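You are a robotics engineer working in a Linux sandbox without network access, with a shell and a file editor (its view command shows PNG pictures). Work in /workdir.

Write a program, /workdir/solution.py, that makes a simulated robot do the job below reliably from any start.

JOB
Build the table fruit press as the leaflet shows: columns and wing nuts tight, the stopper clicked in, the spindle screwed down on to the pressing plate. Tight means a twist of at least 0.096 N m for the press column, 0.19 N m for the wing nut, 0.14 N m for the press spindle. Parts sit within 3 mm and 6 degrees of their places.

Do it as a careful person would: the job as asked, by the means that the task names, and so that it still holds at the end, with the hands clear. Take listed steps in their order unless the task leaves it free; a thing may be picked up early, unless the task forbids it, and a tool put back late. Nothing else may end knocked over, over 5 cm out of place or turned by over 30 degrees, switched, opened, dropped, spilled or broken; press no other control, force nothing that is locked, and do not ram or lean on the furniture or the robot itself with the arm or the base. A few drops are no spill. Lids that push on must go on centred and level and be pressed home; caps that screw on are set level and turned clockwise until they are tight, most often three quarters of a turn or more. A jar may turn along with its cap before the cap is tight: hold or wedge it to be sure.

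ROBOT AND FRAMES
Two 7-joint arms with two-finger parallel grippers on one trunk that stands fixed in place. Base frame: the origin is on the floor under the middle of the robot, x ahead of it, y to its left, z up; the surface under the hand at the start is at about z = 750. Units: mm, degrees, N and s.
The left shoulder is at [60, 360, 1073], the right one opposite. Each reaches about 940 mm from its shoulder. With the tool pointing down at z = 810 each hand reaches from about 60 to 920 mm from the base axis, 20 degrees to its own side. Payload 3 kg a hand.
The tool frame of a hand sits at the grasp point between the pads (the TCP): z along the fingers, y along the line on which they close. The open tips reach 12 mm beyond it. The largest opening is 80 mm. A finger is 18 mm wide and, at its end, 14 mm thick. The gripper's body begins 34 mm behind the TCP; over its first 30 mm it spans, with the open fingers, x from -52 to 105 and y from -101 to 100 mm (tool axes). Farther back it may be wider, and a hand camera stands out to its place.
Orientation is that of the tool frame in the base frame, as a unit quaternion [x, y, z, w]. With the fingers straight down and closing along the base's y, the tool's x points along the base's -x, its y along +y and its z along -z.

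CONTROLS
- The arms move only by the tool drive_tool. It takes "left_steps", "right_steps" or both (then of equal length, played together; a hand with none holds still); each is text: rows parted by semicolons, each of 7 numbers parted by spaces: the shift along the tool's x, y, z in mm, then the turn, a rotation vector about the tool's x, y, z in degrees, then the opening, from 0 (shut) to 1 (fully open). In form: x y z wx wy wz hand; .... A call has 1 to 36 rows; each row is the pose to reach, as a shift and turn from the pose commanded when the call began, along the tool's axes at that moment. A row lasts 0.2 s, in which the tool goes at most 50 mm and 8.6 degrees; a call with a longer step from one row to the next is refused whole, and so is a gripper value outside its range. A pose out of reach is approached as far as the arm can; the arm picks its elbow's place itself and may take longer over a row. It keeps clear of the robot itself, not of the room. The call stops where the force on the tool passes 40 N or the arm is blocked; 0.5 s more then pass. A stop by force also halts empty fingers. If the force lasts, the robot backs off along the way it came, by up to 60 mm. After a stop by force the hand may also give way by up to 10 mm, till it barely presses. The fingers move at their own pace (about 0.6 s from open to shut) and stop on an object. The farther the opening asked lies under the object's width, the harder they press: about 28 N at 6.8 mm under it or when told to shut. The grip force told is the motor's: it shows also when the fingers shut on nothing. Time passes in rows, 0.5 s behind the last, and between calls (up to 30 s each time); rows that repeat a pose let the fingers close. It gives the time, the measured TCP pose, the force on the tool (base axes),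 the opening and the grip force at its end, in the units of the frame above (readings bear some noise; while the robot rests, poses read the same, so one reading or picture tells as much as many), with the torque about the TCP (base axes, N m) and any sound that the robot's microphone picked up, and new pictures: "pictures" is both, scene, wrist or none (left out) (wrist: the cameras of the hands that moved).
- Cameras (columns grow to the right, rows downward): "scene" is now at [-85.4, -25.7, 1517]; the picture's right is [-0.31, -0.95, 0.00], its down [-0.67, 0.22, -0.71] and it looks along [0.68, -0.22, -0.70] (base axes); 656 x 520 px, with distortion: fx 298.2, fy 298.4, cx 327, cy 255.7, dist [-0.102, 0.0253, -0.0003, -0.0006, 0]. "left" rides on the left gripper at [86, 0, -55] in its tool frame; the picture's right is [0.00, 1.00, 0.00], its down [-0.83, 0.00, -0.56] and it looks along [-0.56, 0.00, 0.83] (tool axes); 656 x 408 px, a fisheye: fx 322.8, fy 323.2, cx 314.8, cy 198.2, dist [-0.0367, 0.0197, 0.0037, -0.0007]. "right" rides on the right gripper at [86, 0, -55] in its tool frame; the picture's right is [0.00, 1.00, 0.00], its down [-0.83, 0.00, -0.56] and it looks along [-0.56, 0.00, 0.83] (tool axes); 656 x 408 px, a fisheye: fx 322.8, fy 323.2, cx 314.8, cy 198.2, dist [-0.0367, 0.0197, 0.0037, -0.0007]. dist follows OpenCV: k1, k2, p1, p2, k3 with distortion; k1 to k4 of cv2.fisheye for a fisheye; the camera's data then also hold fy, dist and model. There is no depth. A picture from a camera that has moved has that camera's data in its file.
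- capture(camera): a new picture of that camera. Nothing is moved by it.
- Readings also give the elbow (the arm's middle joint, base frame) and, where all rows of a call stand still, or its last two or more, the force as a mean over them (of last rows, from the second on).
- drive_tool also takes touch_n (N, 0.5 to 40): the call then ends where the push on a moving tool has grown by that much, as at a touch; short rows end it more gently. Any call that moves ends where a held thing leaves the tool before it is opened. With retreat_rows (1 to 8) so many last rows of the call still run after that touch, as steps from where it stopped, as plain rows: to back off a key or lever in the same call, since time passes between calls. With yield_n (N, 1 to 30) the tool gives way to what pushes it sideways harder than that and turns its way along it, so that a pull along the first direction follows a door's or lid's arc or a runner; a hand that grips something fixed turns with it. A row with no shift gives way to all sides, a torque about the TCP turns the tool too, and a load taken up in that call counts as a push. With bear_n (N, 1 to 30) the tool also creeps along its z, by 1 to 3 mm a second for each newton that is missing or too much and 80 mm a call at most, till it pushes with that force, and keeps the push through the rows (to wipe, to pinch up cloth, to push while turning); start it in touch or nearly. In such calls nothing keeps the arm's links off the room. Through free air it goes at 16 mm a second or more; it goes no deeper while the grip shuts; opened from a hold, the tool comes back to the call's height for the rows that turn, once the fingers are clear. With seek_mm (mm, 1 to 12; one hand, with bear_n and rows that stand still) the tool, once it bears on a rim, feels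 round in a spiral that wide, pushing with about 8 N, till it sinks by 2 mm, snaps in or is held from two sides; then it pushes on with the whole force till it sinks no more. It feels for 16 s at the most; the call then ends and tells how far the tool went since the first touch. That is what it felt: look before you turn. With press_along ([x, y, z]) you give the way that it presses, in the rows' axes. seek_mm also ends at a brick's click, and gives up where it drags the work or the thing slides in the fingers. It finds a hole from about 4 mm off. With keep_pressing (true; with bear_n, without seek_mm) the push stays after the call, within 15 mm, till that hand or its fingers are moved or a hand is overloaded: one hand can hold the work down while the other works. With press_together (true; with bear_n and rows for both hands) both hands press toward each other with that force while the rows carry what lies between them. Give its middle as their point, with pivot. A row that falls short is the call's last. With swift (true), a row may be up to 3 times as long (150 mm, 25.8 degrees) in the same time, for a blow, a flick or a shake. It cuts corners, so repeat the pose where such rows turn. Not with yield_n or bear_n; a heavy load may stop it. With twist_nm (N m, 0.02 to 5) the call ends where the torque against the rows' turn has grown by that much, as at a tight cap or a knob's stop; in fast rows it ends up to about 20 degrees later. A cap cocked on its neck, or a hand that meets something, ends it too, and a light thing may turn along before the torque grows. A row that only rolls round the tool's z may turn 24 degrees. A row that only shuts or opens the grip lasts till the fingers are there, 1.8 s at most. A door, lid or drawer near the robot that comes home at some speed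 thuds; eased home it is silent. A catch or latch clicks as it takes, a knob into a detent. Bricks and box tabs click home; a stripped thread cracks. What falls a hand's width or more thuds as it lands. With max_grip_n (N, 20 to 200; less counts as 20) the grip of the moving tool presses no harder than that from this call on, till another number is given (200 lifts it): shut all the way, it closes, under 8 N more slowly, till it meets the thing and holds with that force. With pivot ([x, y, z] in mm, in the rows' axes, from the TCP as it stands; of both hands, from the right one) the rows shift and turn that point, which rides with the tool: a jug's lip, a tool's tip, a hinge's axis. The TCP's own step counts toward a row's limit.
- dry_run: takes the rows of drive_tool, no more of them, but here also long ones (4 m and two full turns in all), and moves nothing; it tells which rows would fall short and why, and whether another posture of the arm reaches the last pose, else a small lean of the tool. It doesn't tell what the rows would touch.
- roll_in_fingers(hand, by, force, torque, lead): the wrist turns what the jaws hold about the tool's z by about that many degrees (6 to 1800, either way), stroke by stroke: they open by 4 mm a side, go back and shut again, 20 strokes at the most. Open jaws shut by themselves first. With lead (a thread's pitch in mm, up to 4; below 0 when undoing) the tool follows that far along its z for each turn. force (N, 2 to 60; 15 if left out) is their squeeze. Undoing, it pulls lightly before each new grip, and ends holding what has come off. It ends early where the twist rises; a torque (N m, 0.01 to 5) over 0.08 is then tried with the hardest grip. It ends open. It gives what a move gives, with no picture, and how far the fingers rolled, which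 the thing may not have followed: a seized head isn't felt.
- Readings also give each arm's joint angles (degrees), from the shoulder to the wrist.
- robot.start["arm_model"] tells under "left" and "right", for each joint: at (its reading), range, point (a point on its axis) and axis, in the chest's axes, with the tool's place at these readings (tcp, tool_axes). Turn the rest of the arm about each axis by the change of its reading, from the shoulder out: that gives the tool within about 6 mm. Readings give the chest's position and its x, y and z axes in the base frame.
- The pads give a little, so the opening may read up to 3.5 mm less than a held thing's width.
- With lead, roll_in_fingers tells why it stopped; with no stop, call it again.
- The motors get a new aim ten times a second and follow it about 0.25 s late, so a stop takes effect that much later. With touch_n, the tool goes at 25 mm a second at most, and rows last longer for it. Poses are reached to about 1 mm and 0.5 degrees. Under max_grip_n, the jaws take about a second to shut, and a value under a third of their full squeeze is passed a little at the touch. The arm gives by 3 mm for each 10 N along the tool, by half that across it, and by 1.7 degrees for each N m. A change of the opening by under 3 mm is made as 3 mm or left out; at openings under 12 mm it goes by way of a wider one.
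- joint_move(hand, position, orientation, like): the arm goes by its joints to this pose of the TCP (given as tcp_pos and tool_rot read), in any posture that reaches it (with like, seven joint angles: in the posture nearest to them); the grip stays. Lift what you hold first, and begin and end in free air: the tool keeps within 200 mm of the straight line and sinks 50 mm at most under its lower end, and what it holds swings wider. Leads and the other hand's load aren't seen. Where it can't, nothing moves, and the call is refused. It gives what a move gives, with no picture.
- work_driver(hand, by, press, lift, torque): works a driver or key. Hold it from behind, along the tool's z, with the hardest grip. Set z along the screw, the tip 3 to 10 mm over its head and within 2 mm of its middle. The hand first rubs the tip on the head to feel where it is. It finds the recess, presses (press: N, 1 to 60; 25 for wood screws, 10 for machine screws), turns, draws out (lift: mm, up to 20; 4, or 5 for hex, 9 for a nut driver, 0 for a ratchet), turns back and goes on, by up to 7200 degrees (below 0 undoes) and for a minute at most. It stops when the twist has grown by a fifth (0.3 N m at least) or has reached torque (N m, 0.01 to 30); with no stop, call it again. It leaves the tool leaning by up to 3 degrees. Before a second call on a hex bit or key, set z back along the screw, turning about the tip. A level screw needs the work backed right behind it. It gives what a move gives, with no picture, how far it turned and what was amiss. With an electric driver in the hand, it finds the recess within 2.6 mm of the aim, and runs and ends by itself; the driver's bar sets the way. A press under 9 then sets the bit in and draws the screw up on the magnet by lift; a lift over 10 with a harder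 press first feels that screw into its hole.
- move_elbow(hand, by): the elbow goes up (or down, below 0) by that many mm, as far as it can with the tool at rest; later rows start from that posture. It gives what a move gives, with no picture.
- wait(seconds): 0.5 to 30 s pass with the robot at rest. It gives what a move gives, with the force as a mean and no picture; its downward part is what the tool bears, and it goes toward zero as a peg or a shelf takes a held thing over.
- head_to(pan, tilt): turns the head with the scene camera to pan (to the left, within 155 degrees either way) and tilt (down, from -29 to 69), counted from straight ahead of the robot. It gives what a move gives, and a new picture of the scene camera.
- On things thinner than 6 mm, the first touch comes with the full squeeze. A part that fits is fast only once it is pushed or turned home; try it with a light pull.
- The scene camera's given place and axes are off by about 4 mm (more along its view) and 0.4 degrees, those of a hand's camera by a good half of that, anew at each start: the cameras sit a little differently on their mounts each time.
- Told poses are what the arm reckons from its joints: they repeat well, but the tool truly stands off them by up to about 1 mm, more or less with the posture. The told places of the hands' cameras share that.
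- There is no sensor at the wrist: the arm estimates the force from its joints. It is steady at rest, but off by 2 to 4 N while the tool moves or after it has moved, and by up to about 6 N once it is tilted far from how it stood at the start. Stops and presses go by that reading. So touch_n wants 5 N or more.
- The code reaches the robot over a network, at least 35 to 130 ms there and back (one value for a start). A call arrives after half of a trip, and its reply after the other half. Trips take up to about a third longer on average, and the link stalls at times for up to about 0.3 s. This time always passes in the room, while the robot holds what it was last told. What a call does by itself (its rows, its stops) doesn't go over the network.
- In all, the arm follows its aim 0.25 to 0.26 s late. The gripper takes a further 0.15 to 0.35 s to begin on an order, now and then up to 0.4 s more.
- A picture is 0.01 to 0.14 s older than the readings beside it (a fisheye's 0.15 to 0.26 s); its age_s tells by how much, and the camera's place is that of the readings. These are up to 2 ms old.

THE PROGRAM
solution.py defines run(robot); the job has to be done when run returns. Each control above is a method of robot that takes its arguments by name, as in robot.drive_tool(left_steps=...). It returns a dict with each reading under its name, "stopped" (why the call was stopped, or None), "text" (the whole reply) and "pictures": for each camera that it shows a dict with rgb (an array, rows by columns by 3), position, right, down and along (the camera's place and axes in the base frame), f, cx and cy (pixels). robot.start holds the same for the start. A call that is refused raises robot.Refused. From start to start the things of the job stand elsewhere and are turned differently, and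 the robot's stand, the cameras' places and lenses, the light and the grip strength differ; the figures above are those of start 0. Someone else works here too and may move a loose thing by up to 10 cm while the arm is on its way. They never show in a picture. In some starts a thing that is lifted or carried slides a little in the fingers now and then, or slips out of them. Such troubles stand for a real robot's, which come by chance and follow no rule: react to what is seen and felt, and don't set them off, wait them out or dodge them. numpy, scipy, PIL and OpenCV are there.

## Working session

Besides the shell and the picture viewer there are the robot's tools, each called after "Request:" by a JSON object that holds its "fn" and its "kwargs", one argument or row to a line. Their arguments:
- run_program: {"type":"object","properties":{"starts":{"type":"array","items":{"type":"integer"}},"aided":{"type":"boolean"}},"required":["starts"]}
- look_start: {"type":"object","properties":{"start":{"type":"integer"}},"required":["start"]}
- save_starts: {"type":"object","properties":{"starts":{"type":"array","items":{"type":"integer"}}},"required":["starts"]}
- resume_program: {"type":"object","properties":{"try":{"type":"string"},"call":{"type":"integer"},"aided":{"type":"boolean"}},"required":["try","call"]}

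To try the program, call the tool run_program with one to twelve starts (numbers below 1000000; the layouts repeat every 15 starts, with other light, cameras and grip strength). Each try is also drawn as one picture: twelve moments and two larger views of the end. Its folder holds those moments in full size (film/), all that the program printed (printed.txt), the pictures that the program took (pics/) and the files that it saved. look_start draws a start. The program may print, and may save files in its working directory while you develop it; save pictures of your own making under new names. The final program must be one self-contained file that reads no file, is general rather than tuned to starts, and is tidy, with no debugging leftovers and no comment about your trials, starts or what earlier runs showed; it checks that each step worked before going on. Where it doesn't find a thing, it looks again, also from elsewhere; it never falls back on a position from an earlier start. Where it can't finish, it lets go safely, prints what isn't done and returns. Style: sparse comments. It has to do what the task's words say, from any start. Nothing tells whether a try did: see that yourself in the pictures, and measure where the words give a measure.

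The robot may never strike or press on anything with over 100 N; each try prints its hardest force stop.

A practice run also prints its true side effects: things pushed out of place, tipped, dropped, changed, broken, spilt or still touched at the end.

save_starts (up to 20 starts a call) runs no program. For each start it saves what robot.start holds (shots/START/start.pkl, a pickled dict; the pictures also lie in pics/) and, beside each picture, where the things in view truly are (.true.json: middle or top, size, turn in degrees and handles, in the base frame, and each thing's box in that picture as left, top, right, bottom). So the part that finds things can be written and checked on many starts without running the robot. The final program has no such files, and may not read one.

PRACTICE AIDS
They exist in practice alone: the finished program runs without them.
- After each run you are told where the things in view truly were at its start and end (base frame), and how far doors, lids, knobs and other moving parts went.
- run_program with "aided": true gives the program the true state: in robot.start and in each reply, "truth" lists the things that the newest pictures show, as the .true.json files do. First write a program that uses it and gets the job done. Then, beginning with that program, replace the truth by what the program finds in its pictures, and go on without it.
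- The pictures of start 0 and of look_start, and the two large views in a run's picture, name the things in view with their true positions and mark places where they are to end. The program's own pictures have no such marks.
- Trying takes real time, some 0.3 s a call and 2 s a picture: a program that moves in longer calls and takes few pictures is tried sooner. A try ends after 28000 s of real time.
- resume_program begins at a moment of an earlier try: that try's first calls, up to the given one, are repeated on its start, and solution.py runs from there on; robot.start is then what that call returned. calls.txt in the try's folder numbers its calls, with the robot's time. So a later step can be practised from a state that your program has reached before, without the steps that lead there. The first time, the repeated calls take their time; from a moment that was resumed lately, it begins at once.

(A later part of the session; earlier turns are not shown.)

```bash
cd /workdir; sed -n 520,650p src/50_job.py; cat src/40_plan.py
```

```text
    def confirm(self, part, home):
        """Whether a part sits in its seat, as seen from where the hand is or, in doubt, from two more sides."""
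        arm = min(self.arms, key=lambda one: norm(one.pose[:3, 3] - part.middle))
        views, pose = [arm.view()], part.pose
        if self.inspect(part, views) and self.sits(part, part.seat, home):
            return True
        part.pose = pose
        views += self.look(part.middle, 2, 170, earlier=views)
        return self.inspect(part, views) and self.sits(part, part.seat, home)

    def clear_round(self, part):
        """Moves away a loose part that keeps the hands from this one."""
        loose = [other for other in self.parts if other is not part and other.pose is not None and not other.seat]
        for other in sorted(loose, key=lambda one: norm(one.middle - part.middle) - one.shape.radius)[:4]:
            rest = self.things(part, other)
            if route(self.arms, part, self.base, self.board, rest, rest):
                return self.set_aside(other, away_from=part.middle)
        raise Trouble('no hand gets at it')

    def set_aside(self, part, **options):
        if not part.in_stand:
            self.find(part)
        leg = self.plan(part, direct=False, **options)
        if not leg:
            raise Trouble('the %s can not be moved' % part.kind.name)
        self.transfer(part, leg)

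    def make_room(self):
        """Lays parts down elsewhere that no hand would get at once the press has grown."""
        built = []
        for part in self.parts:
            if part.pose is not None and part.shape not in (COLUMN, SLAT):
                later = self.fixed + built + [one for one in self.parts[len(built) + 1:] if one.pose is not None]
                for _ in range(3):
                    leg = route(self.arms, part, self.base, self.board, later, later)
                    if not built or leg and leg.cost < 25:
                        break
                    self.attempt(self.set_aside, part, later=later)
                    if part.pose is None:
                        break
            seats = places(part.kind, self.base, part.kind.seats, built)
            built.append(Thing(part.shape, self.base.pose @ seats[0].local))

    def attempt(self, step, part, **options):
        """Tries a step; after trouble the hands are left empty and clear."""
        try:
            step(part, **options)
        except Exception as trouble:
            print('%s: %s' % (part.kind.name, trouble))
            part.in_stand = False
            for arm in self.arms:
                self.free_hand(arm)

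    def free_hand(self, arm):
        for put_away in (self.lay_down, self.lay_down, self.lower_here):
            part = arm.load
            try:
                if part:
                    arm.check_load()
                    put_away(arm)
            except Dropped:
                part.last_seen, arm.load = carry(arm.pose @ arm.hold, part.shape.middle), None
                part.last_seen[2] = min(part.last_seen[2], Relief(self.things()).height(part.last_seen, 5) + 15)
            except Exception as trouble:
                print('%s, while laying it down: %s' % (part.kind.name, trouble))
        if arm.pose[2, 3] < 1050:
            arm.aim = arm.pose
            arm.fingers(min(80, arm.gap + 14) if arm.opening == 0 else arm.opening)
            self.back_off(arm)

    def lower_here(self, arm):
        arm.aim = arm.pose
        arm.feel(-max(1, 3 - Relief(self.fixed).rise(carry(arm.pose @ arm.hold, arm.load.shape.points))) * Z)
        self.let_go(arm)

    def lay_down(self, arm):
        """Puts what a hand holds where it can be taken up again."""
        kind, things = arm.load.kind, self.things()
        relief, down = Relief(things), downward(arm.load.hints[0])
        goals = stands(kind, self.board, things)
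        for rest, _ in kind.rests:
            rest = nearest_rest(kind, rest, down)
            goals += [goal._replace(cost=goal.cost + 3) for goal in spots(kind, rest, self.board, relief, arm.pose[:3, 3])]
        poses = np.array([goal.host.pose @ goal.local for goal in goals])
        costs = prices(arm, [arm.grasp], poses, True, relief, 30)[0] + [goal.cost for goal in goals]
        if not np.isfinite(costs.min()):
            raise Trouble('there is no room for it')
        goal = goals[costs.argmin()]
        self.put(arm, goal)
        self.let_go(arm, goal)

    def mount(self, parts):
        """Mounts the parts of one kind; one that gives trouble waits till the others are in."""
        while not all(part.done for part in parts):
            part = min((part for part in parts if not part.done), key=lambda one: one.tries // 3)
            if part.tries == 12 or max(arm.time for arm in self.arms) > PATIENCE:
                raise Trouble('the %s could not be mounted' % part.kind.name)
            part.tries += 1
            self.attempt(self.advance, part)

    def review(self):
        """A last look at the whole press. The hoop hides and holds the slats."""
        views = self.look(carry(self.base.pose, 110 * Z), 4, 230)
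        for part in self.parts:
            if part.shape is not SLAT and self.inspect(part, views):
                part.done = self.sits(part, part.seat, False)


def run(robot):
    job = Job(robot)
    try:
        job.take_stock()
        job.make_room()
        for name in KINDS:
            job.mount(job.of_kind(name))
        job.review()
    except Exception as trouble:
        print('Stopped:', trouble)
    for arm in job.arms:
        try:
            job.park(arm)
        except (Trouble, robot.Refused) as trouble:
            print('Not parked:', trouble)
    undone = [part.kind.name for part in job.parts if not part.done] if job.parts else list(KINDS)
    print('Not done: ' + ', '.join(undone) if undone else 'The press is built.')


# ---------------------------------------------------------------- planning

Grasp = collections.namedtuple('Grasp', 'pose opening width short cost rough')
Goal = collections.namedtuple('Goal', 'host local depth cost')
Leg = collections.namedtuple('Leg', 'cost arm grasp source goal')
BACK = frame(-35 * Z)
MOST_LEAN = 63


def skin(low, high, step):
    """Points on the faces of a box."""
    lines = [np.linspace(a, b, int(np.ceil((b - a) / step)) + 1) for a, b in zip(low, high)]
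    points = np.stack(np.meshgrid(*lines), -1).reshape(-1, 3)
    return points[(np.isclose(points, low) | np.isclose(points, high)).any(1)]


BODY = np.concatenate([skin(piece.min(0), piece.max(0), 17) for piece in PALM.pieces + CAMERA.pieces])
TIP = np.concatenate([skin((-9, 0, -7), (9, 14, 12), 6.4)] + [
    skin((-10, inner, z), (10, outer, z), 10) for z, inner, outer in ((-13, 2, 18), (-19, 4, 22), (-25, 5, 26), (-32, 8, 26))])
FACE = skin((-7, 0, -4.5), (7, 0, 10.5), 1.3)
BOWL = np.array([turn(Z, a) @ turn(Y, lean) @ -Z for lean, step in ((0, 360), (30, 60), (58, 36), (85, 30))
                 for a in range(0, 360, step)])


def tips(gap):
    return carry(np.array(fingers(gap)), TIP).reshape(-1, 3)


def meets(shape, points, margin=0):
    points = points[((points > shape.points.min(0) - 2) & (points < shape.points.max(0) + 2)).all(1)]
    return ((shape.planes[..., :3] @ points.T + shape.planes[..., 3:]).max(1) < margin).any()


def holds(shape, grasp):
    """Whether both pads meet the part, and nothing else of the hand does."""
    coming = np.concatenate([np.r_[tips(grasp.opening), BODY] - back * Z for back in (0, 12, 24)])
    pads = [carry(grasp.pose @ finger, FACE) for finger in fingers(grasp.width - 4)]
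    return (all(meets(shape, pad) for pad in pads) and not meets(shape, carry(grasp.pose, coming), 1.5)
            and not meets(shape, carry(grasp.pose, tips(grasp.width + 1.5))))


@functools.lru_cache(12)
def grasps(kind, down):
    """The ways to take a part that rests with this direction of it downward, as tool poses in its frame; the best first."""
    found, down, lying = [], unit(np.array(down)), abs(down[2]) < 0.9
    for grip, sign, skew in itertools.product(kind.grips, (1, -1), (0, -8, 8, -16, 16)):
        y = sign * (grip.axis if grip.axis is not None else unit(np.cross(Z, down)) if lying else Y)
        if abs(dot(y, down)) < np.sin(np.radians(grip.level)):
            y = turn(down, skew) @ unit(y - dot(y, down) * down)
        elif skew:
            continue
        below = unit(down - dot(down, y) * y)
        low = (kind.shape.points @ down).max() - grip.point @ down < 35
        for pitch in np.arange(-180, 180, 7.5):
            z = turn(y, pitch) @ (unit(y[2] * y - Z) if abs(y[2]) < 0.5 else below)
            if dot(z, down) < np.cos(np.radians(MOST_LEAN)) or abs(dot(y, down)) > 0.65:
                continue
            for short, spare in itertools.product((0, 2, 4, 6, 7.5, 9) if low or lying else (0, 3), (12, 7)):
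                pose = frame(grip.point - short * below - 3 * z, np.array([np.cross(y, z), y, z]).T)
                cost = grip.cost + 0.1 * short + (short / 7) ** 4 + 0.8 * (spare < 12) + abs(skew) / 6
                rough = grip.rough or bool(kind.thread and (pitch or short))
                found.append(Grasp(pose, grip.width + spare, grip.width, short, cost, rough))
    return sorted((grasp for grasp in found if holds(kind.shape, grasp)), key=lambda grasp: grasp.cost)


def crowding(balls, relief, widen):
    """How far an arm's links have to rise to be clear."""
    return relief.rise(balls[..., None, :] + GIRTH[:, None, None] * BOWL, widen).max(-1)


def strain(arm, tools, relief, lift=0):
    """What tool poses cost the arm: infinite where it can't take them, also when lifted or drawn back."""
    far, bend, roll, balls = arm.posture(tools)
    raised = tools.copy()
    raised[:, 2, 3] += lift
    far = np.maximum(far, arm.posture(raised)[0])
    cost = (np.degrees(np.arccos(np.clip(-tools[:, 2, 2], -1, 1))) / 35) ** 2 + abs(roll) / 900
    for value, easy, scale, most in ((far, 690, 22, 716), (bend, 5, 18, 34), (abs(roll), 135, 16, 158)):
        cost += np.where(value < most, (np.maximum(value - easy, 0) / scale) ** 2, np.inf)
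    for pose, price in arm.shunned:
        alike = (tools[:, :3, :3] * pose[:3, :3]).sum((1, 2)) > 2.9
        cost += price * alike * (norm(tools[:, :3, 3] - pose[:3, 3], axis=1) < 45)
    for back, widen, margin, price in ((0, 12, 10, np.inf), (35, 12, 10, np.inf), (10, 35, 25, 1.5)):
        live = np.flatnonzero(np.isfinite(cost))
        drawn = balls[live] - back * tools[live, None, :3, 2]
        near = relief.rise(drawn, 92) > -82
        cost[live[near]] += np.where(crowding(drawn[near], relief, widen) > -margin, price, 0)
    return cost


def passes(arm, joints, goals, relief):
    """How many of the goals an arm gets to from these joint angles, within their ranges and clear of things."""
    start, (low, high) = arm.chain(joints)[0], arm.model['range'].T
    for count, goal in enumerate(goals):
        for joints, balls in arm.follow(joints, arm.steps(start, [goal], 25, 6) + [goal]):
            if min(*joints - low, *high - joints) < 1 or crowding(balls, relief, 12) > -5:
                return count
        start = goal
    return len(goals)


def charge(cost, tools, relief, checks):
    """Adds to the cost of each pose at which points of the hand come too near to things."""
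    for points, widen, margin, price in checks:
        live = np.flatnonzero(np.isfinite(cost))
        for some in np.array_split(live, len(live) * len(points) // 100000 + 1):
            cost[some] += np.where(relief.rise(carry(tools[some], points), widen) > -margin, price, 0)
    return cost


def sight(relief, targets, tools):
    """Whether the way from each target to the hand's camera is free."""
    way = carry(tools, LENS[None, :3, 3]) - targets[:, None]
    return relief.rise(targets[:, None] + way * np.linspace(0.08, 0.8, 19)[:, None]) < 0


def prices(arm, options, poses, wanted, relief, lift):
    """The cost of holding a part with each grasp at each pose, for the wanted pairs."""
    table = np.full((len(options), len(poses)), np.inf)
    hands, lift = np.array([option.pose for option in options]), np.broadcast_to(lift, len(poses))
    wanted = wanted & (hands[:, :3, 2] @ -poses[:, 2, :3].T > np.cos(np.radians(MOST_LEAN)))
    sizes = np.array([(option.opening, option.width) for option in options])
    for opening, width in np.unique(sizes, axis=0):
        rows, columns = np.nonzero(wanted & (sizes == (opening, width)).all(1)[:, None])
        near = np.r_[tips(opening), tips(width)[::3]]
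        checks = ((BODY[::11], 9, 5, np.inf), (near[::9], 2, 1, np.inf), (near, 2, 1, np.inf), (BODY, 9, 5, np.inf),
                  (carry(BACK, near[::3]), 5, 1, np.inf), (carry(BACK, BODY), 9, 5, np.inf),
                  (near[::2], 5, 1, 0.6), (BODY[::3], 18, 12, 0.6))
        for first in range(0, len(rows), 5000):
            row, column = rows[first:first + 5000], columns[first:first + 5000]
            tools = poses[column] @ hands[row]
            cost = charge(strain(arm, tools, relief, lift[column]), tools, relief, checks)
            table[row, column] = cost + 0.4 * ~sight(relief, poses[column, :3, 3] + 25 * Z, moved_up(tools, 25))
    return table


def moved_up(poses, by):
    return frame(by * Z) @ poses


def legs(arms, kind, sources, goals, here, there):
    """For each of the poses in which a part may rest, the cheapest way to one of the goals, or None."""
    every = grasps(kind, tuple(downward(sources[0]).round(3))) if goals else []
    best, least = [None] * len(sources), np.full(len(sources), 1e6)
    sources, targets = np.array(sources), np.array([goal.host.pose @ goal.local for goal in goals])
    final, onward = np.array([goal.host.shape is BASE for goal in goals]), np.array([goal.cost for goal in goals])
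    for first, arm in itertools.product(range(0, len(every), 200), arms):
        options, lift = every[first:first + 200], np.where(final, 90, 30)
        allowed = ~np.outer([option.rough for option in options], final)
        take = np.add.outer([option.cost for option in options], norm(sources[:, :3, 3] - arm.pose[:3, 3], axis=1) / 1200)
        if len(sources) < 50:
            take += prices(arm, options, sources, allowed.any(1)[:, None] & (take + onward.min() < least), here, 30)
            leave = onward + prices(arm, options, targets, allowed & (onward < (least - take).max(1)[:, None]), there, lift)
        else:
            leave = onward + prices(arm, options, targets, allowed, there, lift)
            take += prices(arm, options, sources, take + leave.min(1)[:, None] < least, here, 30)
        total = take + leave.min(1)[:, None]
        for source, option in enumerate(total.argmin(0)):
            if total[option, source] < least[source]:
                least[source] = total[option, source]
                best[source] = Leg(least[source], arm, options[option], sources[source], goals[leave[option].argmin()])
    return best


def takings(part):
    """The poses in which a part may be gripped as if it stood so, each with a cost."""
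    if part.kind.rounded:
        return [(spun(part.pose, Z, a), 0) for a in range(0, 360, 15)]
    if part.shape is SLAT:
        flipped = spun(part.pose, X if abs(part.pose[2, 0]) > 0.7 else Y, 180, SLAT.middle)
        return [(pose, 0) for pose in (part.pose, flipped) if pose[2, 2] > -0.25]
    skews = (0, -4, 4, -8, 8, -11, 11, -14, 14) if part.shape is BAR else (0,)
    return [(spun(part.pose, Y, a, (0, 0, 13)), abs(a) / 4) for a in skews]


def places(kind, host, holes, others):
    """Goals at those of the seats or stands that are empty."""
    step = 15 if kind.rounded or kind.thread else 180
    return [Goal(host, spun(local, Z, a), depth, 0) for local, depth in holes for a in range(0, 360, step)
            if all(norm((host.pose @ local - thing.pose)[:3, 3]) > 15 for thing in others if thing.shape is kind.shape)]


def stands(kind, board, things):
    """Goals at those stands that no part is in the way of."""
    loose = Relief([thing for thing in things if isinstance(thing, Part)])
    return [goal for goal in places(kind, board, kind.stands, things)
            if not loose.height(carry(board.pose @ goal.local, kind.shape.points[::7]), 5).any()]


def spots(kind, rest, board, relief, near):
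    """Goals on bare, flat ground."""
    shape, found = kind.shape, []
    cloud = np.concatenate([scale * (shape.points[::len(shape.points) // 70 + 1] - shape.middle) for scale in (1, 0.6, 0.2)])
    centres = grid(np.arange(-122, 160, 35), np.arange(-490, 491, 35))
    for yaw in range(0, 360, 30):
        rot = turn(Z, yaw) @ rest
        points = carry(board.pose, centres[:, None] + cloud @ rot.T)
        top = relief.height(points, 12).max(1)
        flat = (top - relief.height(points, -6).min(1) < 0.7) & (abs(top - board.pose[2, 3] + 6) < 7)
        costs = norm((points.mean(1) - near)[:, :2], axis=1) / 400
        costs += sum(0.5 * (relief.height(points, widen).max(1) > top + 13) for widen in (22, 40))
        costs += 0.6 * (relief.height(points, -60).min(1) == 0)
        for centre, level, cost in zip(centres[flat], top[flat] - board.pose[2, 3], costs[flat]):
            pose = at_height(frame(centre - rot @ shape.middle, rot), level - (shape.points @ rot[2]).min())
            found.append(Goal(board, pose, 0, cost))
    return found


def leaning(kind, goals, down):
    """The goals, and the same with the part let go while it still leans towards how it rested before."""
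    found = list(goals)
    if goals and not goals[0].depth:
        first = goals[0].local
        way, points = between(downward(first), down), kind.shape.points
        for angle in {min(most, norm(way)) for most in (12, 24, 34)}:
            if angle > 1:
                lean = spun(np.eye(4), unit(way), -angle, kind.shape.middle)
                rise = frame((carry(first, points)[:, 2].min() - carry(first @ lean, points)[:, 2].min()) * Z)
                found += [goal._replace(local=rise @ goal.local @ lean, cost=goal.cost + (angle / 19) ** 2) for goal in goals]
    return found


def route(arms, part, base, board, now, later, direct=True, away_from=None):
    """The first leg of the cheapest way to a seat, by way of stands or bare ground if need be.

    The things stand as in `now` for that leg and as in `later` for those after it.
    """
    def apart(stop):
        points = carry(board.pose @ stop.local, kind.shape.points[::5])
        return ((away_from is None or norm((points - away_from)[:, :2], axis=1).min() > 115)
                and (not stop.depth or norm((board.pose @ stop.local)[:2, 3] - part.middle[:2]) > 8))

    sources, extras = zip(*takings(part))
    kind, down = part.kind, downward(sources[0])
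    here, there, both = Relief(now), Relief(later), Relief(now + later)
    rests = [LEVEL] if kind.shape in (HOOP, PLATE, BAR, NUT) else []
    lying = [nearest_rest(kind, rest, down) for rest, _ in kind.rests if abs(rest[2, 2]) < 0.9 and (not rests or down[2] > -0.7)]
    rests += sorted(lying, key=lambda rot: rot[2] @ down)[:1]
    stations = [functools.partial(stands, kind, board, now + later)] * bool(kind.stands) + [
        functools.partial(spots, kind, nearest_rest(kind, rest, down), board, both, part.middle) for rest in rests]
    onward = places(kind, base, kind.seats, later)
    goals, best = onward if direct else [], None
    for relays, station in enumerate([list] + stations):
        stops = station()
        if stops:
            ways = legs(arms, kind, [board.pose @ stop.local for stop in stops], onward, there, there)
            stops = [stop._replace(cost=stop.cost + way.cost + 3) for stop, way in zip(stops, ways) if way]
            stops.sort(key=lambda stop: stop.cost)
            goals = leaning(kind, list(filter(apart, stops))[:700], down)
            onward = onward + leaning(kind, stops[:700], down)
        for leg, extra in zip(legs(arms, kind, sources, goals, here, here), extras):
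            too_loose = leg and leg.goal.host is base and extra > 1
            if leg and not too_loose and (not best or leg.cost + extra < best.cost):
                best = leg._replace(cost=leg.cost + extra)
        if best and best.cost < 10 + 2.5 * relays:
            break
        goals = []
    return best


def viewpoint(arm, target, distance, relief, earlier):
    """The best pose, and its cost, from which the hand's camera sees a point other than as in the earlier views."""
    tools, costs = [], []
    for yaw, lean, farther in itertools.product(range(0, 360, 15), (0, 17, 34), (1, 1.2, 1.5)):
        rot = turn(Z, yaw) @ turn(Y, lean) @ DOWN
        along = rot @ LENS[:3, 2]
        tools.append(frame(target - farther * distance * along - rot @ LENS[:3, 3], rot))
        angles = [norm(between(unit(target - view.eye), along)) for view in earlier]
        costs.append(4 * (farther - 1) + 4 * sum(max(0, 1 - angle / 50) + (angle < 8) for angle in angles))
    tools = np.array(tools)
    costs += strain(arm, tools, relief) + abs(arm.posture(tools)[2] - arm.posture(arm.aim)[2]) / 250
    costs += 3 * ~sight(relief, np.tile(target + 4 * Z, (len(tools), 1)), tools)
    costs = charge(costs, tools, relief, [(np.r_[tips(80), BODY][::2], 22, 18, np.inf)])
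    return costs.min(), tools[costs.argmin()]


def overpass(arm, start, goal, relief, points):
    """The two corners of a way up, across and down that keeps the points clear of things."""
    level = max(start[2, 3], goal[2, 3])
    poses = np.array([at_height(start, level)] + arm.steps(at_height(start, level), [at_height(goal, level)], 20, 8))
    cloud = carry(poses, points)
    rise = max(0, relief.rise(cloud, 22).max() + 18, crowding(arm.posture(poses)[3], relief, 35).max() + 25)
    if norm((goal - start)[:2, 3]) > 60:
        rise = max(rise, 880 - cloud[..., 2].min())
    return [arm.in_reach(at_height(pose, level + rise)) for pose in (start, goal)]
```

```bash
cd /workdir; cat src/20_shapes.py src/35_world.py
```

```text
# ---------------------------------------------------------------- shapes

def placed(edges, pose):
    vectors = (edges[:, 3:12].reshape(-1, 3) @ pose[:3, :3].T).reshape(-1, 9)
    return np.c_[carry(pose, edges[:, :3]), vectors, edges[:, 12:]]


def prism(outline, low, high, pose=np.eye(4), smooth=False, hollow=False, seen=True, hard=True):
    """A convex solid: its face planes and points along its edges.

    An edge point is a row of place, direction, two face normals, sharpness and length.
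    """
    ring = np.c_[np.array(outline, float), np.zeros(len(outline))]
    sides = np.roll(ring, -1, 0) - ring
    normals = np.cross(sides, Z) / norm(sides, axis=1)[:, None]
    facing = -normals if hollow else normals
    spacing = 3 if seen else 8
    rows = []

    def edge(start, way, one, two, sharp, bulge=False):
        count = max(1, round(norm(way) / spacing))
        for k in range(count):
            point, along = start + way * (k + 0.5) / count, way / norm(way)
            if bulge:
                point[:2] *= norm(start[:2]) / norm(point[:2])
                along = np.cross(Z, point) / norm(point[:2])
            rows.append([*point, *along, *one, *two, sharp, norm(way) / count])

    for k, corner in enumerate(ring):
        edge(corner + low * Z, sides[k], facing[k], -Z, True, smooth)
        edge(corner + high * Z, sides[k], facing[k], Z, True, smooth)
        if not hollow:
            edge(corner + low * Z, (high - low) * Z, facing[k - 1], facing[k], not smooth)
    planes = np.r_[np.c_[normals, -(normals * ring).sum(1)], [[0, 0, -1, low], [0, 0, 1, -high]]]
    planes = planes[np.arange(18) % len(planes)] @ inverse(pose)
    return dict(edges=placed(np.array(rows), pose), planes=planes, seen=seen, hard=hard and not hollow)


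def block(x0, x1, y0, y1, z0, z1, pose=np.eye(4), **how):
    return prism([(x0, y0), (x1, y0), (x1, y1), (x0, y1)], z0, z1, pose, **how)


def rod(radius, low, high, x=0, y=0, rot=np.eye(3), z=0, **how):
    outline = [radius * heading(a)[:2] for a in np.arange(16) * 22.5]
    return prism(outline, low, high, frame((x, y, z), rot), smooth=True, **how)


def tube(inner, outer, low, high):
    """A ring: round edges for the eye, straight pieces for what it hides and blocks."""
    a, b = heading(-15)[:2], heading(15)[:2]
    corner = min(1.04 * inner, outer - 1.5)
    pieces = [prism([corner * a, outer * a, outer * b, corner * b], low, high, frame(rot=turn(Z, 30 * k)), seen=False)
              for k in range(12)]
    return [rod(outer, low, high, hard=False), rod(inner, low, high, hollow=True), *pieces]


def lathe(*profile):
    """The outline, for the eye alone, of a smooth body with these radii at these heights."""
    points = np.array([(radius, 0, z) for radius, z in profile], float)
    ways = np.diff(points, axis=0)
    normals, lengths = unit(np.cross(Y, ways)), norm(ways, axis=1)
    rows = [[*point, *Y, *one, *two, 0, 0.39 * point[0]] for point, one, two in zip(points[1:], normals, normals[1:])]
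    for point, way, normal, length, count in zip(points, ways, normals, lengths, np.ceil(lengths / 3)):
        rows += [[*(point + way * share), *unit(way), *turn(Z, -11.25) @ normal, *turn(Z, 11.25) @ normal, 0, length / count]
                 for share in (np.arange(count) + 0.5) / count]
    edges = [placed(np.array(rows), frame(rot=turn(Z, 22.5 * k))) for k in range(16)]
    return dict(edges=np.concatenate(edges), seen=True, hard=False)


class Shape:
    def __init__(self, *solids):
        hard = [solid for solid in solids if solid['hard']]
        self.edges = np.concatenate([solid['edges'] for solid in solids if solid['seen']] or [np.zeros((0, 14))])
        self.planes = np.array([solid['planes'] for solid in hard])
        self.pieces = [solid['edges'][:, :3] for solid in hard]
        self.points = np.concatenate(self.pieces)
        self.middle = (self.points.min(0) + self.points.max(0)) / 2
        self.radius = norm(self.points - self.middle, axis=1).max()


class Thing:
    def __init__(self, shape, pose):
        self.shape = shape
        self.pose = self.first_pose = pose

    @property
    def middle(self):
        return carry(self.pose, self.shape.middle)


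# Sizes are those of the kit. Parts have their origin at the foot, with z up as they are mounted.
SIDEWAYS = turn(X, 90)
POCKETS = [frame(50 * heading(36 * k), turn(Z, 36 * k)) for k in range(10)]
SLOTS = [frame((x, 188 + 46 * k, 4)) for k in range(5) for x in (-78, -22)]
WING = [(7, 1.5), (19.4, 13), (18.7, 20.4), (12, 20.2), (7, 9)]

BASE = Shape(
    *tube(82, 85, 18, 40), *tube(42, 59.6, 24, 40), rod(82, 18, 24, seen=False),
    *[block(-4.6, 4.6, -11.6, 11.6, 24, 40, pocket, hollow=True) for pocket in POCKETS],
    *[block(-69.7, 69.7, y - 13.5, y + 13.5, 0, 17.6) for y in (-105, 105)],
    *[block(-15.4, 15.4, y - 18.5, y + 18.5, 17.6, 35.4) for y in (-102.6, 102.6)],
    *[rod(3.8, 35.4, 49.5, 0, y) for y in (-105, 105)],
    rod(10, 23, 24.5, -71), rod(5.3, 24, 24.5, -71, hollow=True))
BOARD = Shape(
    block(-140, 190, -410, 410, -12, 0),
    block(-102, -78, -202, -178, 0, 12.3), rod(5, 0, 12.3, -90, -190, hollow=True),
    block(-33.3, 3.3, -323.3, -286.7, 0, 26), rod(6.2, 0, 26, -15, -305, hollow=True),
    *[rod(3.5, 0, 8, x, y) for x, y in ((-90, -270), (-90, -340), (-15, -190), (50, -190))],
    *[block(135, 165, y - 5, y + 5, 0, 10) for y in (-50, 50)],
    *[block(x - 6, x + 6, y - 14.7, y + 14.7, 0, 8.7) for x in (-77, 77) for y in (-105, 105)],
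    *[block(-49.5, 49.5, y - 6, y + 6, 0, 8.7) for y in (-127, 127)],
    block(-89.6, -10.4, 170, 390, 0, 17.5),
    *[block(-4.8, 4.8, -12, 12, 0, 13.5, slot, hollow=True) for slot in SLOTS])
LABEL = Shape(block(-133, -111, -55, 55, 0, 0.3))
TABLE = Shape(block(0, 825, -618, 618, -5, 0))
LEAFLET = Shape(block(0, 4, -210, 210, 3, 301, frame(rot=turn(Y, 29))))

STOPPER = Shape(rod(4.7, 0, 7), rod(7.7, 7, 25), rod(9, 25, 37), rod(7.6, 38.3, 38.4))
COLUMN = Shape(rod(8, 0, 97), rod(4, 97, 127))
SLAT = Shape(block(-4.3, 4.3, -11.5, 11.5, 0, 84.5))
HOOP = Shape(rod(58.2, 0, 18.8, hard=False), rod(46.4, 16, 18.8, hollow=True), *tube(46.4, 60, 0, 18.8)[2:],
             block(58.2, 77, -6.6, 6.6, 0, 19), block(-77, -58.2, -6.6, 6.6, 0, 19))
PLATE = Shape(rod(40.5, 0, 12), rod(14, 12, 98.5))
BAR = Shape(block(-15, 15, -120, 120, 0, 18), rod(13, 18, 22), rod(6.5, 0, 22, hollow=True),
            *[rod(4.5, 0, 18, 0, y, hollow=True) for y in (-105, 105)])
NUT = Shape(rod(8.3, 0, 10.1), rod(4, 0, 10.1, hollow=True),
            *[prism(WING, -1.75, 1.75, frame(rot=turn(Z, a) @ SIDEWAYS)) for a in (0, 180)])
SPINDLE = Shape(lathe((0, -1), (2, -0.6), (3.7, 0.6), (4.6, 2.4), (4.85, 4), (4.85, 62.6)), rod(2.5, -1, 2, seen=False),
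                rod(5.2, 2, 62.6, seen=False), rod(9.8, 62.6, 79), rod(4.85, -41.5, 41.5, rot=turn(Y, 90), z=71.7))

FINGER = Shape(block(-9, 9, 0, 14, -7, 12, seen=False),
               prism([(0, -7), (14, -7), (26, -25), (26, -34), (8, -34)][::-1], -10, 10,
                     frame(rot=np.array([Y, Z, X]).T), seen=False))
PAD = Shape(block(-8.7, 8.7, 0, 9.3, -6.3, 8.8), block(8.6, 8.7, 9.3, 14.2, -6, 9))
PAD.edges = PAD.edges[(PAD.edges[:, 1] > 2) & ((PAD.edges[:, 1] < 9) | (PAD.edges[:, 0] > 8.65) & (PAD.edges[:, 5] > 0.9))]
PALM = Shape(block(-22, 22, -102, 102, -100, -33, seen=False), block(-54, -22, -20, 20, -86, -43, seen=False))
CAMERA = Shape(block(70, 110, -17, 17, -84, -45, seen=False), block(22, 70, -15, 15, -100, -72, seen=False))
LENS = frame((86, 0, -55), np.array([[0, -0.8265, -0.563], [1, 0, 0], [0, -0.563, 0.8265]]))


def fingers(gap):
    return [frame(gap / 2 * y, np.array([X, y, Z])) for y in (Y, -Y)]


# ---------------------------------------------------------------- the kit

class Grip:
    """Where the middle of the pads meets a part. With no `axis` they may close from any side of it.

    A `rough` grip serves only to lay the part down elsewhere. Where the axis slopes by less than `level` degrees,
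    the pads close level instead.
    """

    def __init__(self, point, axis, width, cost=0.0, rough=False, level=0):
        self.point, self.axis, self.width = np.array(point, float), axis, width
        self.cost, self.rough, self.level = cost, rough, level


class Thread:
    """How far a part sinks and turns till it is tight, and the way of the fingers between strokes.

    `loose` is the twist that the wrist may read while the part runs freely; a stroke stops at `limit`.
    """

    def __init__(self, travel, degrees, loose, limit, stroke, opening, lift=0):
        self.travel, self.degrees, self.loose, self.limit = travel, degrees, loose, limit
        self.stroke, self.opening, self.lift = stroke, opening, lift

    def sunk(self, turned):
        return self.travel * min(1, turned / self.degrees)


class Kind:
    """A kind of part.

    `rests` are the ways in which it can lie, each with the turn after which it looks the same. `seats` are its
    places on the base and `stands` those on the board, each with the depth by which it enters them.
    """

    def __init__(self, name, shape, rests, grips, seats, stands=(), rounded=False, thread=None, least=0.24):
        self.name, self.shape, self.rests, self.grips = name, shape, rests, grips
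        self.seats, self.stands, self.rounded, self.thread, self.least = seats, stands, rounded, thread, least
        self.travel = thread.travel if thread else 0


class Part(Thing):
    """A part; its pose is None while it is held or lost. `hints` are poses in which it may have been left."""

    def __init__(self, kind, pose=None):
        super().__init__(kind.shape, pose)
        self.kind, self.in_stand = kind, pose is not None
        self.seat, self.proof, self.fast, self.done, self.tries = None, 0, False, False, 0
        self.last_seen, self.doubted, self.hints, self.views = None, np.zeros(3), [], []


LEVEL = np.eye(3)
PINS = [frame((x, y, 0)) for x, y in ((-15, -190), (50, -190), (-90, -270), (-90, -340))]
RISERS = frame((150, 0, 10))
KINDS = {kind.name: kind for kind in (
    Kind('stopper', STOPPER, [(turn(X, 86), 360), (turn(X, 180), 0)],
         [Grip((0, 0, 31.5), None, 17.5), Grip((0, 0, 34), None, 17.5, 0.4), Grip((0, 0, 36), None, 17.5, 1.2),
          Grip((0, 0, 24), None, 17, 1, rough=True), Grip((0, 0, 13), None, 15.4, 1, rough=True),
          Grip((0, 0, 19.2), Z, 38.4, 2, rough=True)],
         seats=[(frame((-71, 0, 18.5)), 5.8)], stands=[(frame((-90, -190, 5.3)), 7)], rounded=True),
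    Kind('column', COLUMN, [(LEVEL, 0), (SIDEWAYS, 360)],
         [Grip((0, 0, 94), None, 15.7), Grip((0, 0, 75), None, 15.7, rough=True)],
         seats=[(frame((0, y, 40)), 9.5) for y in (-105, 105)], stands=[(pin, 8) for pin in PINS],
         rounded=True, thread=Thread(4, 1050, 0.06, 0.25, 270, 25), least=0.18),
    Kind('slat', SLAT, [(turn(Y, 90), 180), (SIDEWAYS, 180), (LEVEL, 180)],
         [Grip((0, 0, 78), X, 8.4)] + [Grip((0, 0, z), axis, width, (92 - z) / 20, rough=True)
                                       for z in (76, 66, 44) for axis, width in ((X, 8.4), (Y, 22.6))],
         seats=[(moved(pocket, 24 * Z), 16) for pocket in POCKETS], stands=[(slot, 13.5) for slot in SLOTS], least=0.34),
    Kind('hoop', HOOP, [(LEVEL, 180)],
         [Grip((x, 0, 13), Y, 13.6) for x in (-70, 70)]
         + [Grip(53 * heading(a) + 13 * Z, heading(a), 15.5, 2, rough=True) for a in (45, 90, 135, 225, 270, 315)],
         seats=[(frame((0, 0, 93)), 16)], least=0.3),
    Kind('plate', PLATE, [(LEVEL, 0), (turn(X, 107), 360)],
         [Grip((0, 0, 84), None, 27.8), Grip((0, 0, 90), None, 27.8, 0.5), Grip((0, 0, 55), None, 27.8, 1, rough=True)],
         seats=[(frame((0, 0, 24)), 16)], rounded=True, least=0.3),
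    Kind('bar', BAR, [(LEVEL, 180), (turn(Y, 90), 360)],
         [Grip((0, 0, 13), X, 30), Grip((0, 25, 9), Z, 18, 2, rough=True)]
         + [Grip((0, y, 13), X, 30, abs(y) / 30, rough=abs(y) > 80) for y in (-100, -72, 72, 100)],
         seats=[(frame((0, 0, 133)), 30)], least=0.4),
    Kind('nut', NUT, [(LEVEL, 180), (turn(X, 124), 360), (SIDEWAYS, 360)],
         [Grip((0, 0, 10.7), Y, 16.1), Grip((0, 0, 14.5), X, 38.4, 1, rough=True, level=11)]
         + [Grip((x, 0, z), X, 27, rough=True, level=30) for x in (-5.5, 5.5) for z in (11, 14)]
         + [Grip((x, 0, 17), Y, 3.5, 3, rough=True) for x in (-18.5, 18.5)],
         seats=[(frame((0, y, 157.7)), 5.3) for y in (-105, 105)], thread=Thread(6.7, 2190, 0.22, 0.45, 180, 45)),
    Kind('spindle', SPINDLE, [(turn(X, 86), 360), (turn(X, 180), 180)],
         [Grip((0, 0, 72), Y, 19.5)] + [Grip((0, 0, z), None, 11.5, (44 - z) / 9, rough=True) for z in (44, 38, 28, 18)]
         + [Grip((x, 0, 71.7), axis, 9.6, 3, rough=True) for x in (-28, 28) for axis in (Y, Z)],
         seats=[(frame((0, 0, 136)), 19)], stands=[(frame((-15, -305, 2)), 24)],
         thread=Thread(13, 1400, 0.18, 0.45, 180, 32, 22), least=0.28))}


# ---------------------------------------------------------------- the table top

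@functools.lru_cache(48)
def footprint(shape, pose_bytes):
    """The top of a shape, in tenths of a millimetre, as pieces of a height map."""
    pose, patches = np.frombuffer(pose_bytes).reshape(4, 4), []
    for points, planes in zip(shape.pieces, shape.planes @ inverse(pose)):
        cells = carry(pose, points)[:, :2] - Relief.CORNER
        low = np.clip(cells.min(0) - 5, 0, Relief.SIZE).astype(int)
        high = np.clip(cells.max(0) + 6, 0, Relief.SIZE).astype(int)
        x, y = (np.arange(low[k], high[k], dtype=np.float32) + Relief.CORNER[k] for k in (0, 1))
        top, bottom = np.inf, -np.inf
        for a, b, c, d in np.unique(planes, axis=0).tolist():
            level = -(a * x[:, None] + b * y + d) / (c if abs(c) > 1e-4 else 1e-4)
            top, bottom = (np.minimum(top, level), bottom) if c > -1e-4 else (top, np.maximum(bottom, level))
        patches.append((np.s_[low[0]:high[0], low[1]:high[1]], np.where(top >= bottom, 10 * top + 0.5, 0).astype(np.int16)))
    return patches


class Relief:
    """A height map of things, which can be read with the things widened or narrowed."""
    CORNER, SIZE = (370, -920), (830, 1640)

    def __init__(self, things):
        self.maps = {0: np.zeros(self.SIZE, np.int16)}
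        for thing in things:
            for cells, top in footprint(thing.shape, thing.pose.tobytes()):
                np.maximum(self.maps[0][cells], top, out=self.maps[0][cells])

    def height(self, points, widen=0):
        if widen not in self.maps:
            form = cv2.MORPH_ELLIPSE if abs(widen) < 10 else cv2.MORPH_RECT
            kernel = cv2.getStructuringElement(form, (2 * abs(widen) + 1,) * 2)
            self.maps[widen] = (cv2.dilate if widen > 0 else cv2.erode)(self.maps[0], kernel)
        x, y = (np.clip(points[..., k] - (self.CORNER[k] - 0.5), 0, self.SIZE[k] - 1).astype(np.int32) for k in (0, 1))
        return self.maps[widen].take(x * self.SIZE[1] + y) * np.float32(0.1)

    def rise(self, points, widen=0):
        """How far the points have to rise to be clear."""
        return (self.height(points, widen) - points[..., 2]).max(-1)


def oddness(views, table, skipped, points):
    """How thickly unexplained edges lie about each point, in the views that show it against the table."""
    levels = [np.full(len(points), np.nan)]
    for view in views:
        uv, distance = view.project(points), norm(points - view.eye, axis=1)
        bare = view.cover(table, 0) & ~view.hidden & ~view.cover(skipped, 2)
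        shown = view.inside(uv, 12) & bare[view.cell(uv)] & (distance < 480)
        dense = cv2.GaussianBlur((view.strange & bare).astype(np.float32), (0, 0), 9)
        levels.append(np.where(shown, np.minimum(dense[view.cell(uv)], 0.1), np.nan))
    count = np.isfinite(levels).sum(0)
    return (np.nansum(np.sqrt(levels), 0) / (count + 0.5)) ** 2


def attitudes(kind, at, ground, odd):
    """How a part may be turned that rests near a point; if `odd`, when it leans on something."""
    if odd:
        return [turn(Z, yaw) @ turn(X, lean) @ turn(Z, roll) for yaw in range(0, 360, 15) for lean in range(18, 163, 18)
                for roll in range(0, 1 if kind.rounded else 180, 45)]
    radius, leans = kind.shape.radius, [LEVEL]
    around = np.array([heading(a) for a in range(0, 360, 30)])
    slope = np.clip(ground.height(at + 0.8 * radius * around), at[2] - 14, at[2] + 14) @ around
    if norm(slope) > 8:
        leans += [turn(unit(np.cross(slope, Z)), share * np.degrees(12 / radius)) for share in (0.4, 0.8, 1.2)]
    return [lean @ turn(Z, yaw) @ rest for rest, period in kind.rests for lean in leans for yaw in range(0, max(period, 1), 12)]


def guesses(shape, at, rots, views, ground):
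    """For each attitude, the likeliest pose near a point with the shape on the ground; the best first."""
    step = 1.2 + shape.radius / 17
    shifts, found = grid(*[step * np.arange(-7, 8)] * 2), []
    for rot in rots:
        pose = frame(at - rot @ shape.middle, rot)
        points = carry(pose, shape.points[::len(shape.points) // 80 + 1])
        rise = ground.rise(points + shifts[:, None], -3)
        scores = sweep(shape, moved(pose, np.median(rise) * Z), shifts + np.outer(rise - np.median(rise), Z), views, 0.7 * step)
        best = scores.argmax()
        found.append((scores[best], moved(pose, shifts[best] + rise[best] * Z)))
    return sorted(found, key=lambda guess: -guess[0])


def anneal(shape, pose, views, ground):
    """The likeliest pose near this one with the shape on the ground, leaning or not, by a shrinking cloud of tries."""
    chance, scatter = np.random.default_rng(0), np.diag([4.0, 4, 1, 11, 11, 8]) ** 2
    for blur in np.geomspace(2 + shape.radius / 30, 0.5, 16):
        changes, middle = chance.multivariate_normal(np.zeros(6), scatter, 400), carry(pose, shape.middle)
        rise = ground.rise(displaced(carry(pose, shape.points[::len(shape.points) // 250 + 1]), changes, middle), -1)
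        changes[:, 2] += rise - np.clip(rise, -2, 1.5)
        best = changes[np.argsort(-sweep(shape, pose, changes, views, blur, 200))[:40]]
        scatter = (scatter + best.T @ best / len(best)) / 2
        pose = frame(middle) @ nudge(best.mean(0)) @ frame(-middle) @ pose
    return pose


def nearest_rest(kind, rest, down):
    """A way to rest, spun about the part's axis to come nearest to how it rests now."""
    return max((rest @ turn(Z, a) for a in range(0, 360, 3 if kind.rounded else 180)), key=lambda rot: -rot[2] @ down)


def rested(kind, pose, ground):
    """The nearest pose in which a part lies on level ground."""
    down = downward(pose)
    rest = max((nearest_rest(kind, rest, down) for rest, _ in kind.rests), key=lambda rot: -rot[2] @ down)
    pose = spun(pose, between(-rest[2], down), 1, kind.shape.middle)
    return moved(pose, ground.rise(carry(pose, kind.shape.points), -2) * Z)


def settle(kind, pose, views, things, spread, rough=True):
    """Fits a part. Gives the agreement and the pose."""
    shape = kind.shape
    pivot = frame(carry(pose, shape.middle), turn(Z, bearing(pose[:3, 2])))
    if rough:
        pose = fit(shape, pose, views, things, spread, pivot, (7, 5, 4, 3))
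        if not kind.rounded and tilt(pose) < 30:
            pose = slide(shape, [spun(pose, Z, a) for a in range(0, 180, 5)], np.zeros((1, 3)), views, 1.2)
    pose = fit(shape, pose, views, things, spread, pivot, (4, 3, 2, 2) if rough else (2, 2))
    taken = any(norm(carry(pose, shape.middle) - thing.middle) < 9 for thing in things if thing.shape is shape)
    return 0 if taken else agreement(shape, pose, views, things), pose


def polish(kind, pose, views, things, ground):
    """Fits a part as lying level and, in doubt, as leaning."""
    shape = kind.shape
    best = settle(kind, rested(kind, pose, ground), views, things, (4, 4, 0.01, 4 if shape is SPINDLE else 0.01, 0.01, 10))
    if best[0] < kind.least + 0.05 or shape is SPINDLE or np.ptp(ground.height(carry(best[1], shape.points))) > 1:
        for start in (pose, best[1]):
            score, found = settle(kind, anneal(shape, start, views, ground), views, things, (2, 2, 2, 3, 3, 3), False)
            best = best_of([best, (score - (0.01 if shape is SPINDLE else 0.04), found)])
    score, pose = best
    rise = ground.rise(carry(pose, shape.points), -2)
    return score * (ground.height(carry(pose, shape.middle)) > 0), moved(pose, rise * Z) if abs(rise) < 2.5 else pose


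def oddities(views, things, ground, shape, near):
    """The places where unexplained edges lie thickest, on all the table or near a point."""
    points = grid(np.arange(380, 1150, 5), np.arange(-890, 690, 5))
    points[:, 2] = ground.height(points, 6)
    points = points[(points[:, 2] > 0) & (Relief([t for t in things if t.shape is LEAFLET]).height(points, 12) == 0)]
    if near is not None:
        points = points[norm((points - near)[:, :2], axis=1) < 160]
    skipped = [thing for thing in things if isinstance(thing, Part) and (near is None or not thing.done)]
    heat, found = oddness(views, [thing for thing in things if thing.shape is TABLE], skipped, points + 8 * Z), []
    while len(found) < 14 and heat.max(initial=0) > 0.004:
        at = points[heat.argmax()]
        for _ in range(3):
            close = norm((points - at)[:, :2], axis=1) < 1.2 * shape.radius
            at = heat[close] ** 2 @ points[close] / (heat[close] ** 2).sum()
        heat[heat.argmax()] = 0
        heat[norm((points - at)[:, :2], axis=1) < 8 + 0.6 * shape.radius] = 0
        found.append(np.r_[at[:2], ground.height(at)])
    return found


def locate(kind, views, things, near=None, hints=()):
    """How well the views show a part that is not among the things, and in which pose."""
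    for view in views:
        view.explain(things)
    shape, best = kind.shape, (0, None)
    ground = Relief([thing for thing in things if not isinstance(thing, Part) or thing.done])
    for hint in hints:
        sunk = ground.rise(carry(hint, shape.points), -2)
        if abs(sunk) > 3:
            best = best_of([best, settle(kind, hint, views, things, (1.5, 1.5, 1, 2, 2, 4))])
        if sunk <= 3:
            best = best_of([best, polish(kind, hint, views, things, ground)])
    peaks = oddities(views, things, ground, shape, near)
    likeliest = [] if near is None else peaks[:2] + sorted(peaks[2:], key=lambda at: norm(at - near))[:1]
    for at, propped in [(at, False) for at in peaks] + [(at, True) for at in likeliest]:
        if best[0] > kind.least + 0.09:
            break
        sharp = sorted((view for view in views if view.shows(at + 8 * Z)), key=lambda view: norm(view.eye - at))[:4]
        for score, pose in guesses(shape, at, attitudes(kind, at, ground, propped), sharp, ground)[:3]:
            if score > 0.5 * kind.least and best[0] < kind.least + 0.15:
                best = best_of([best, polish(kind, pose, sharp, things, ground)])
    return best
```

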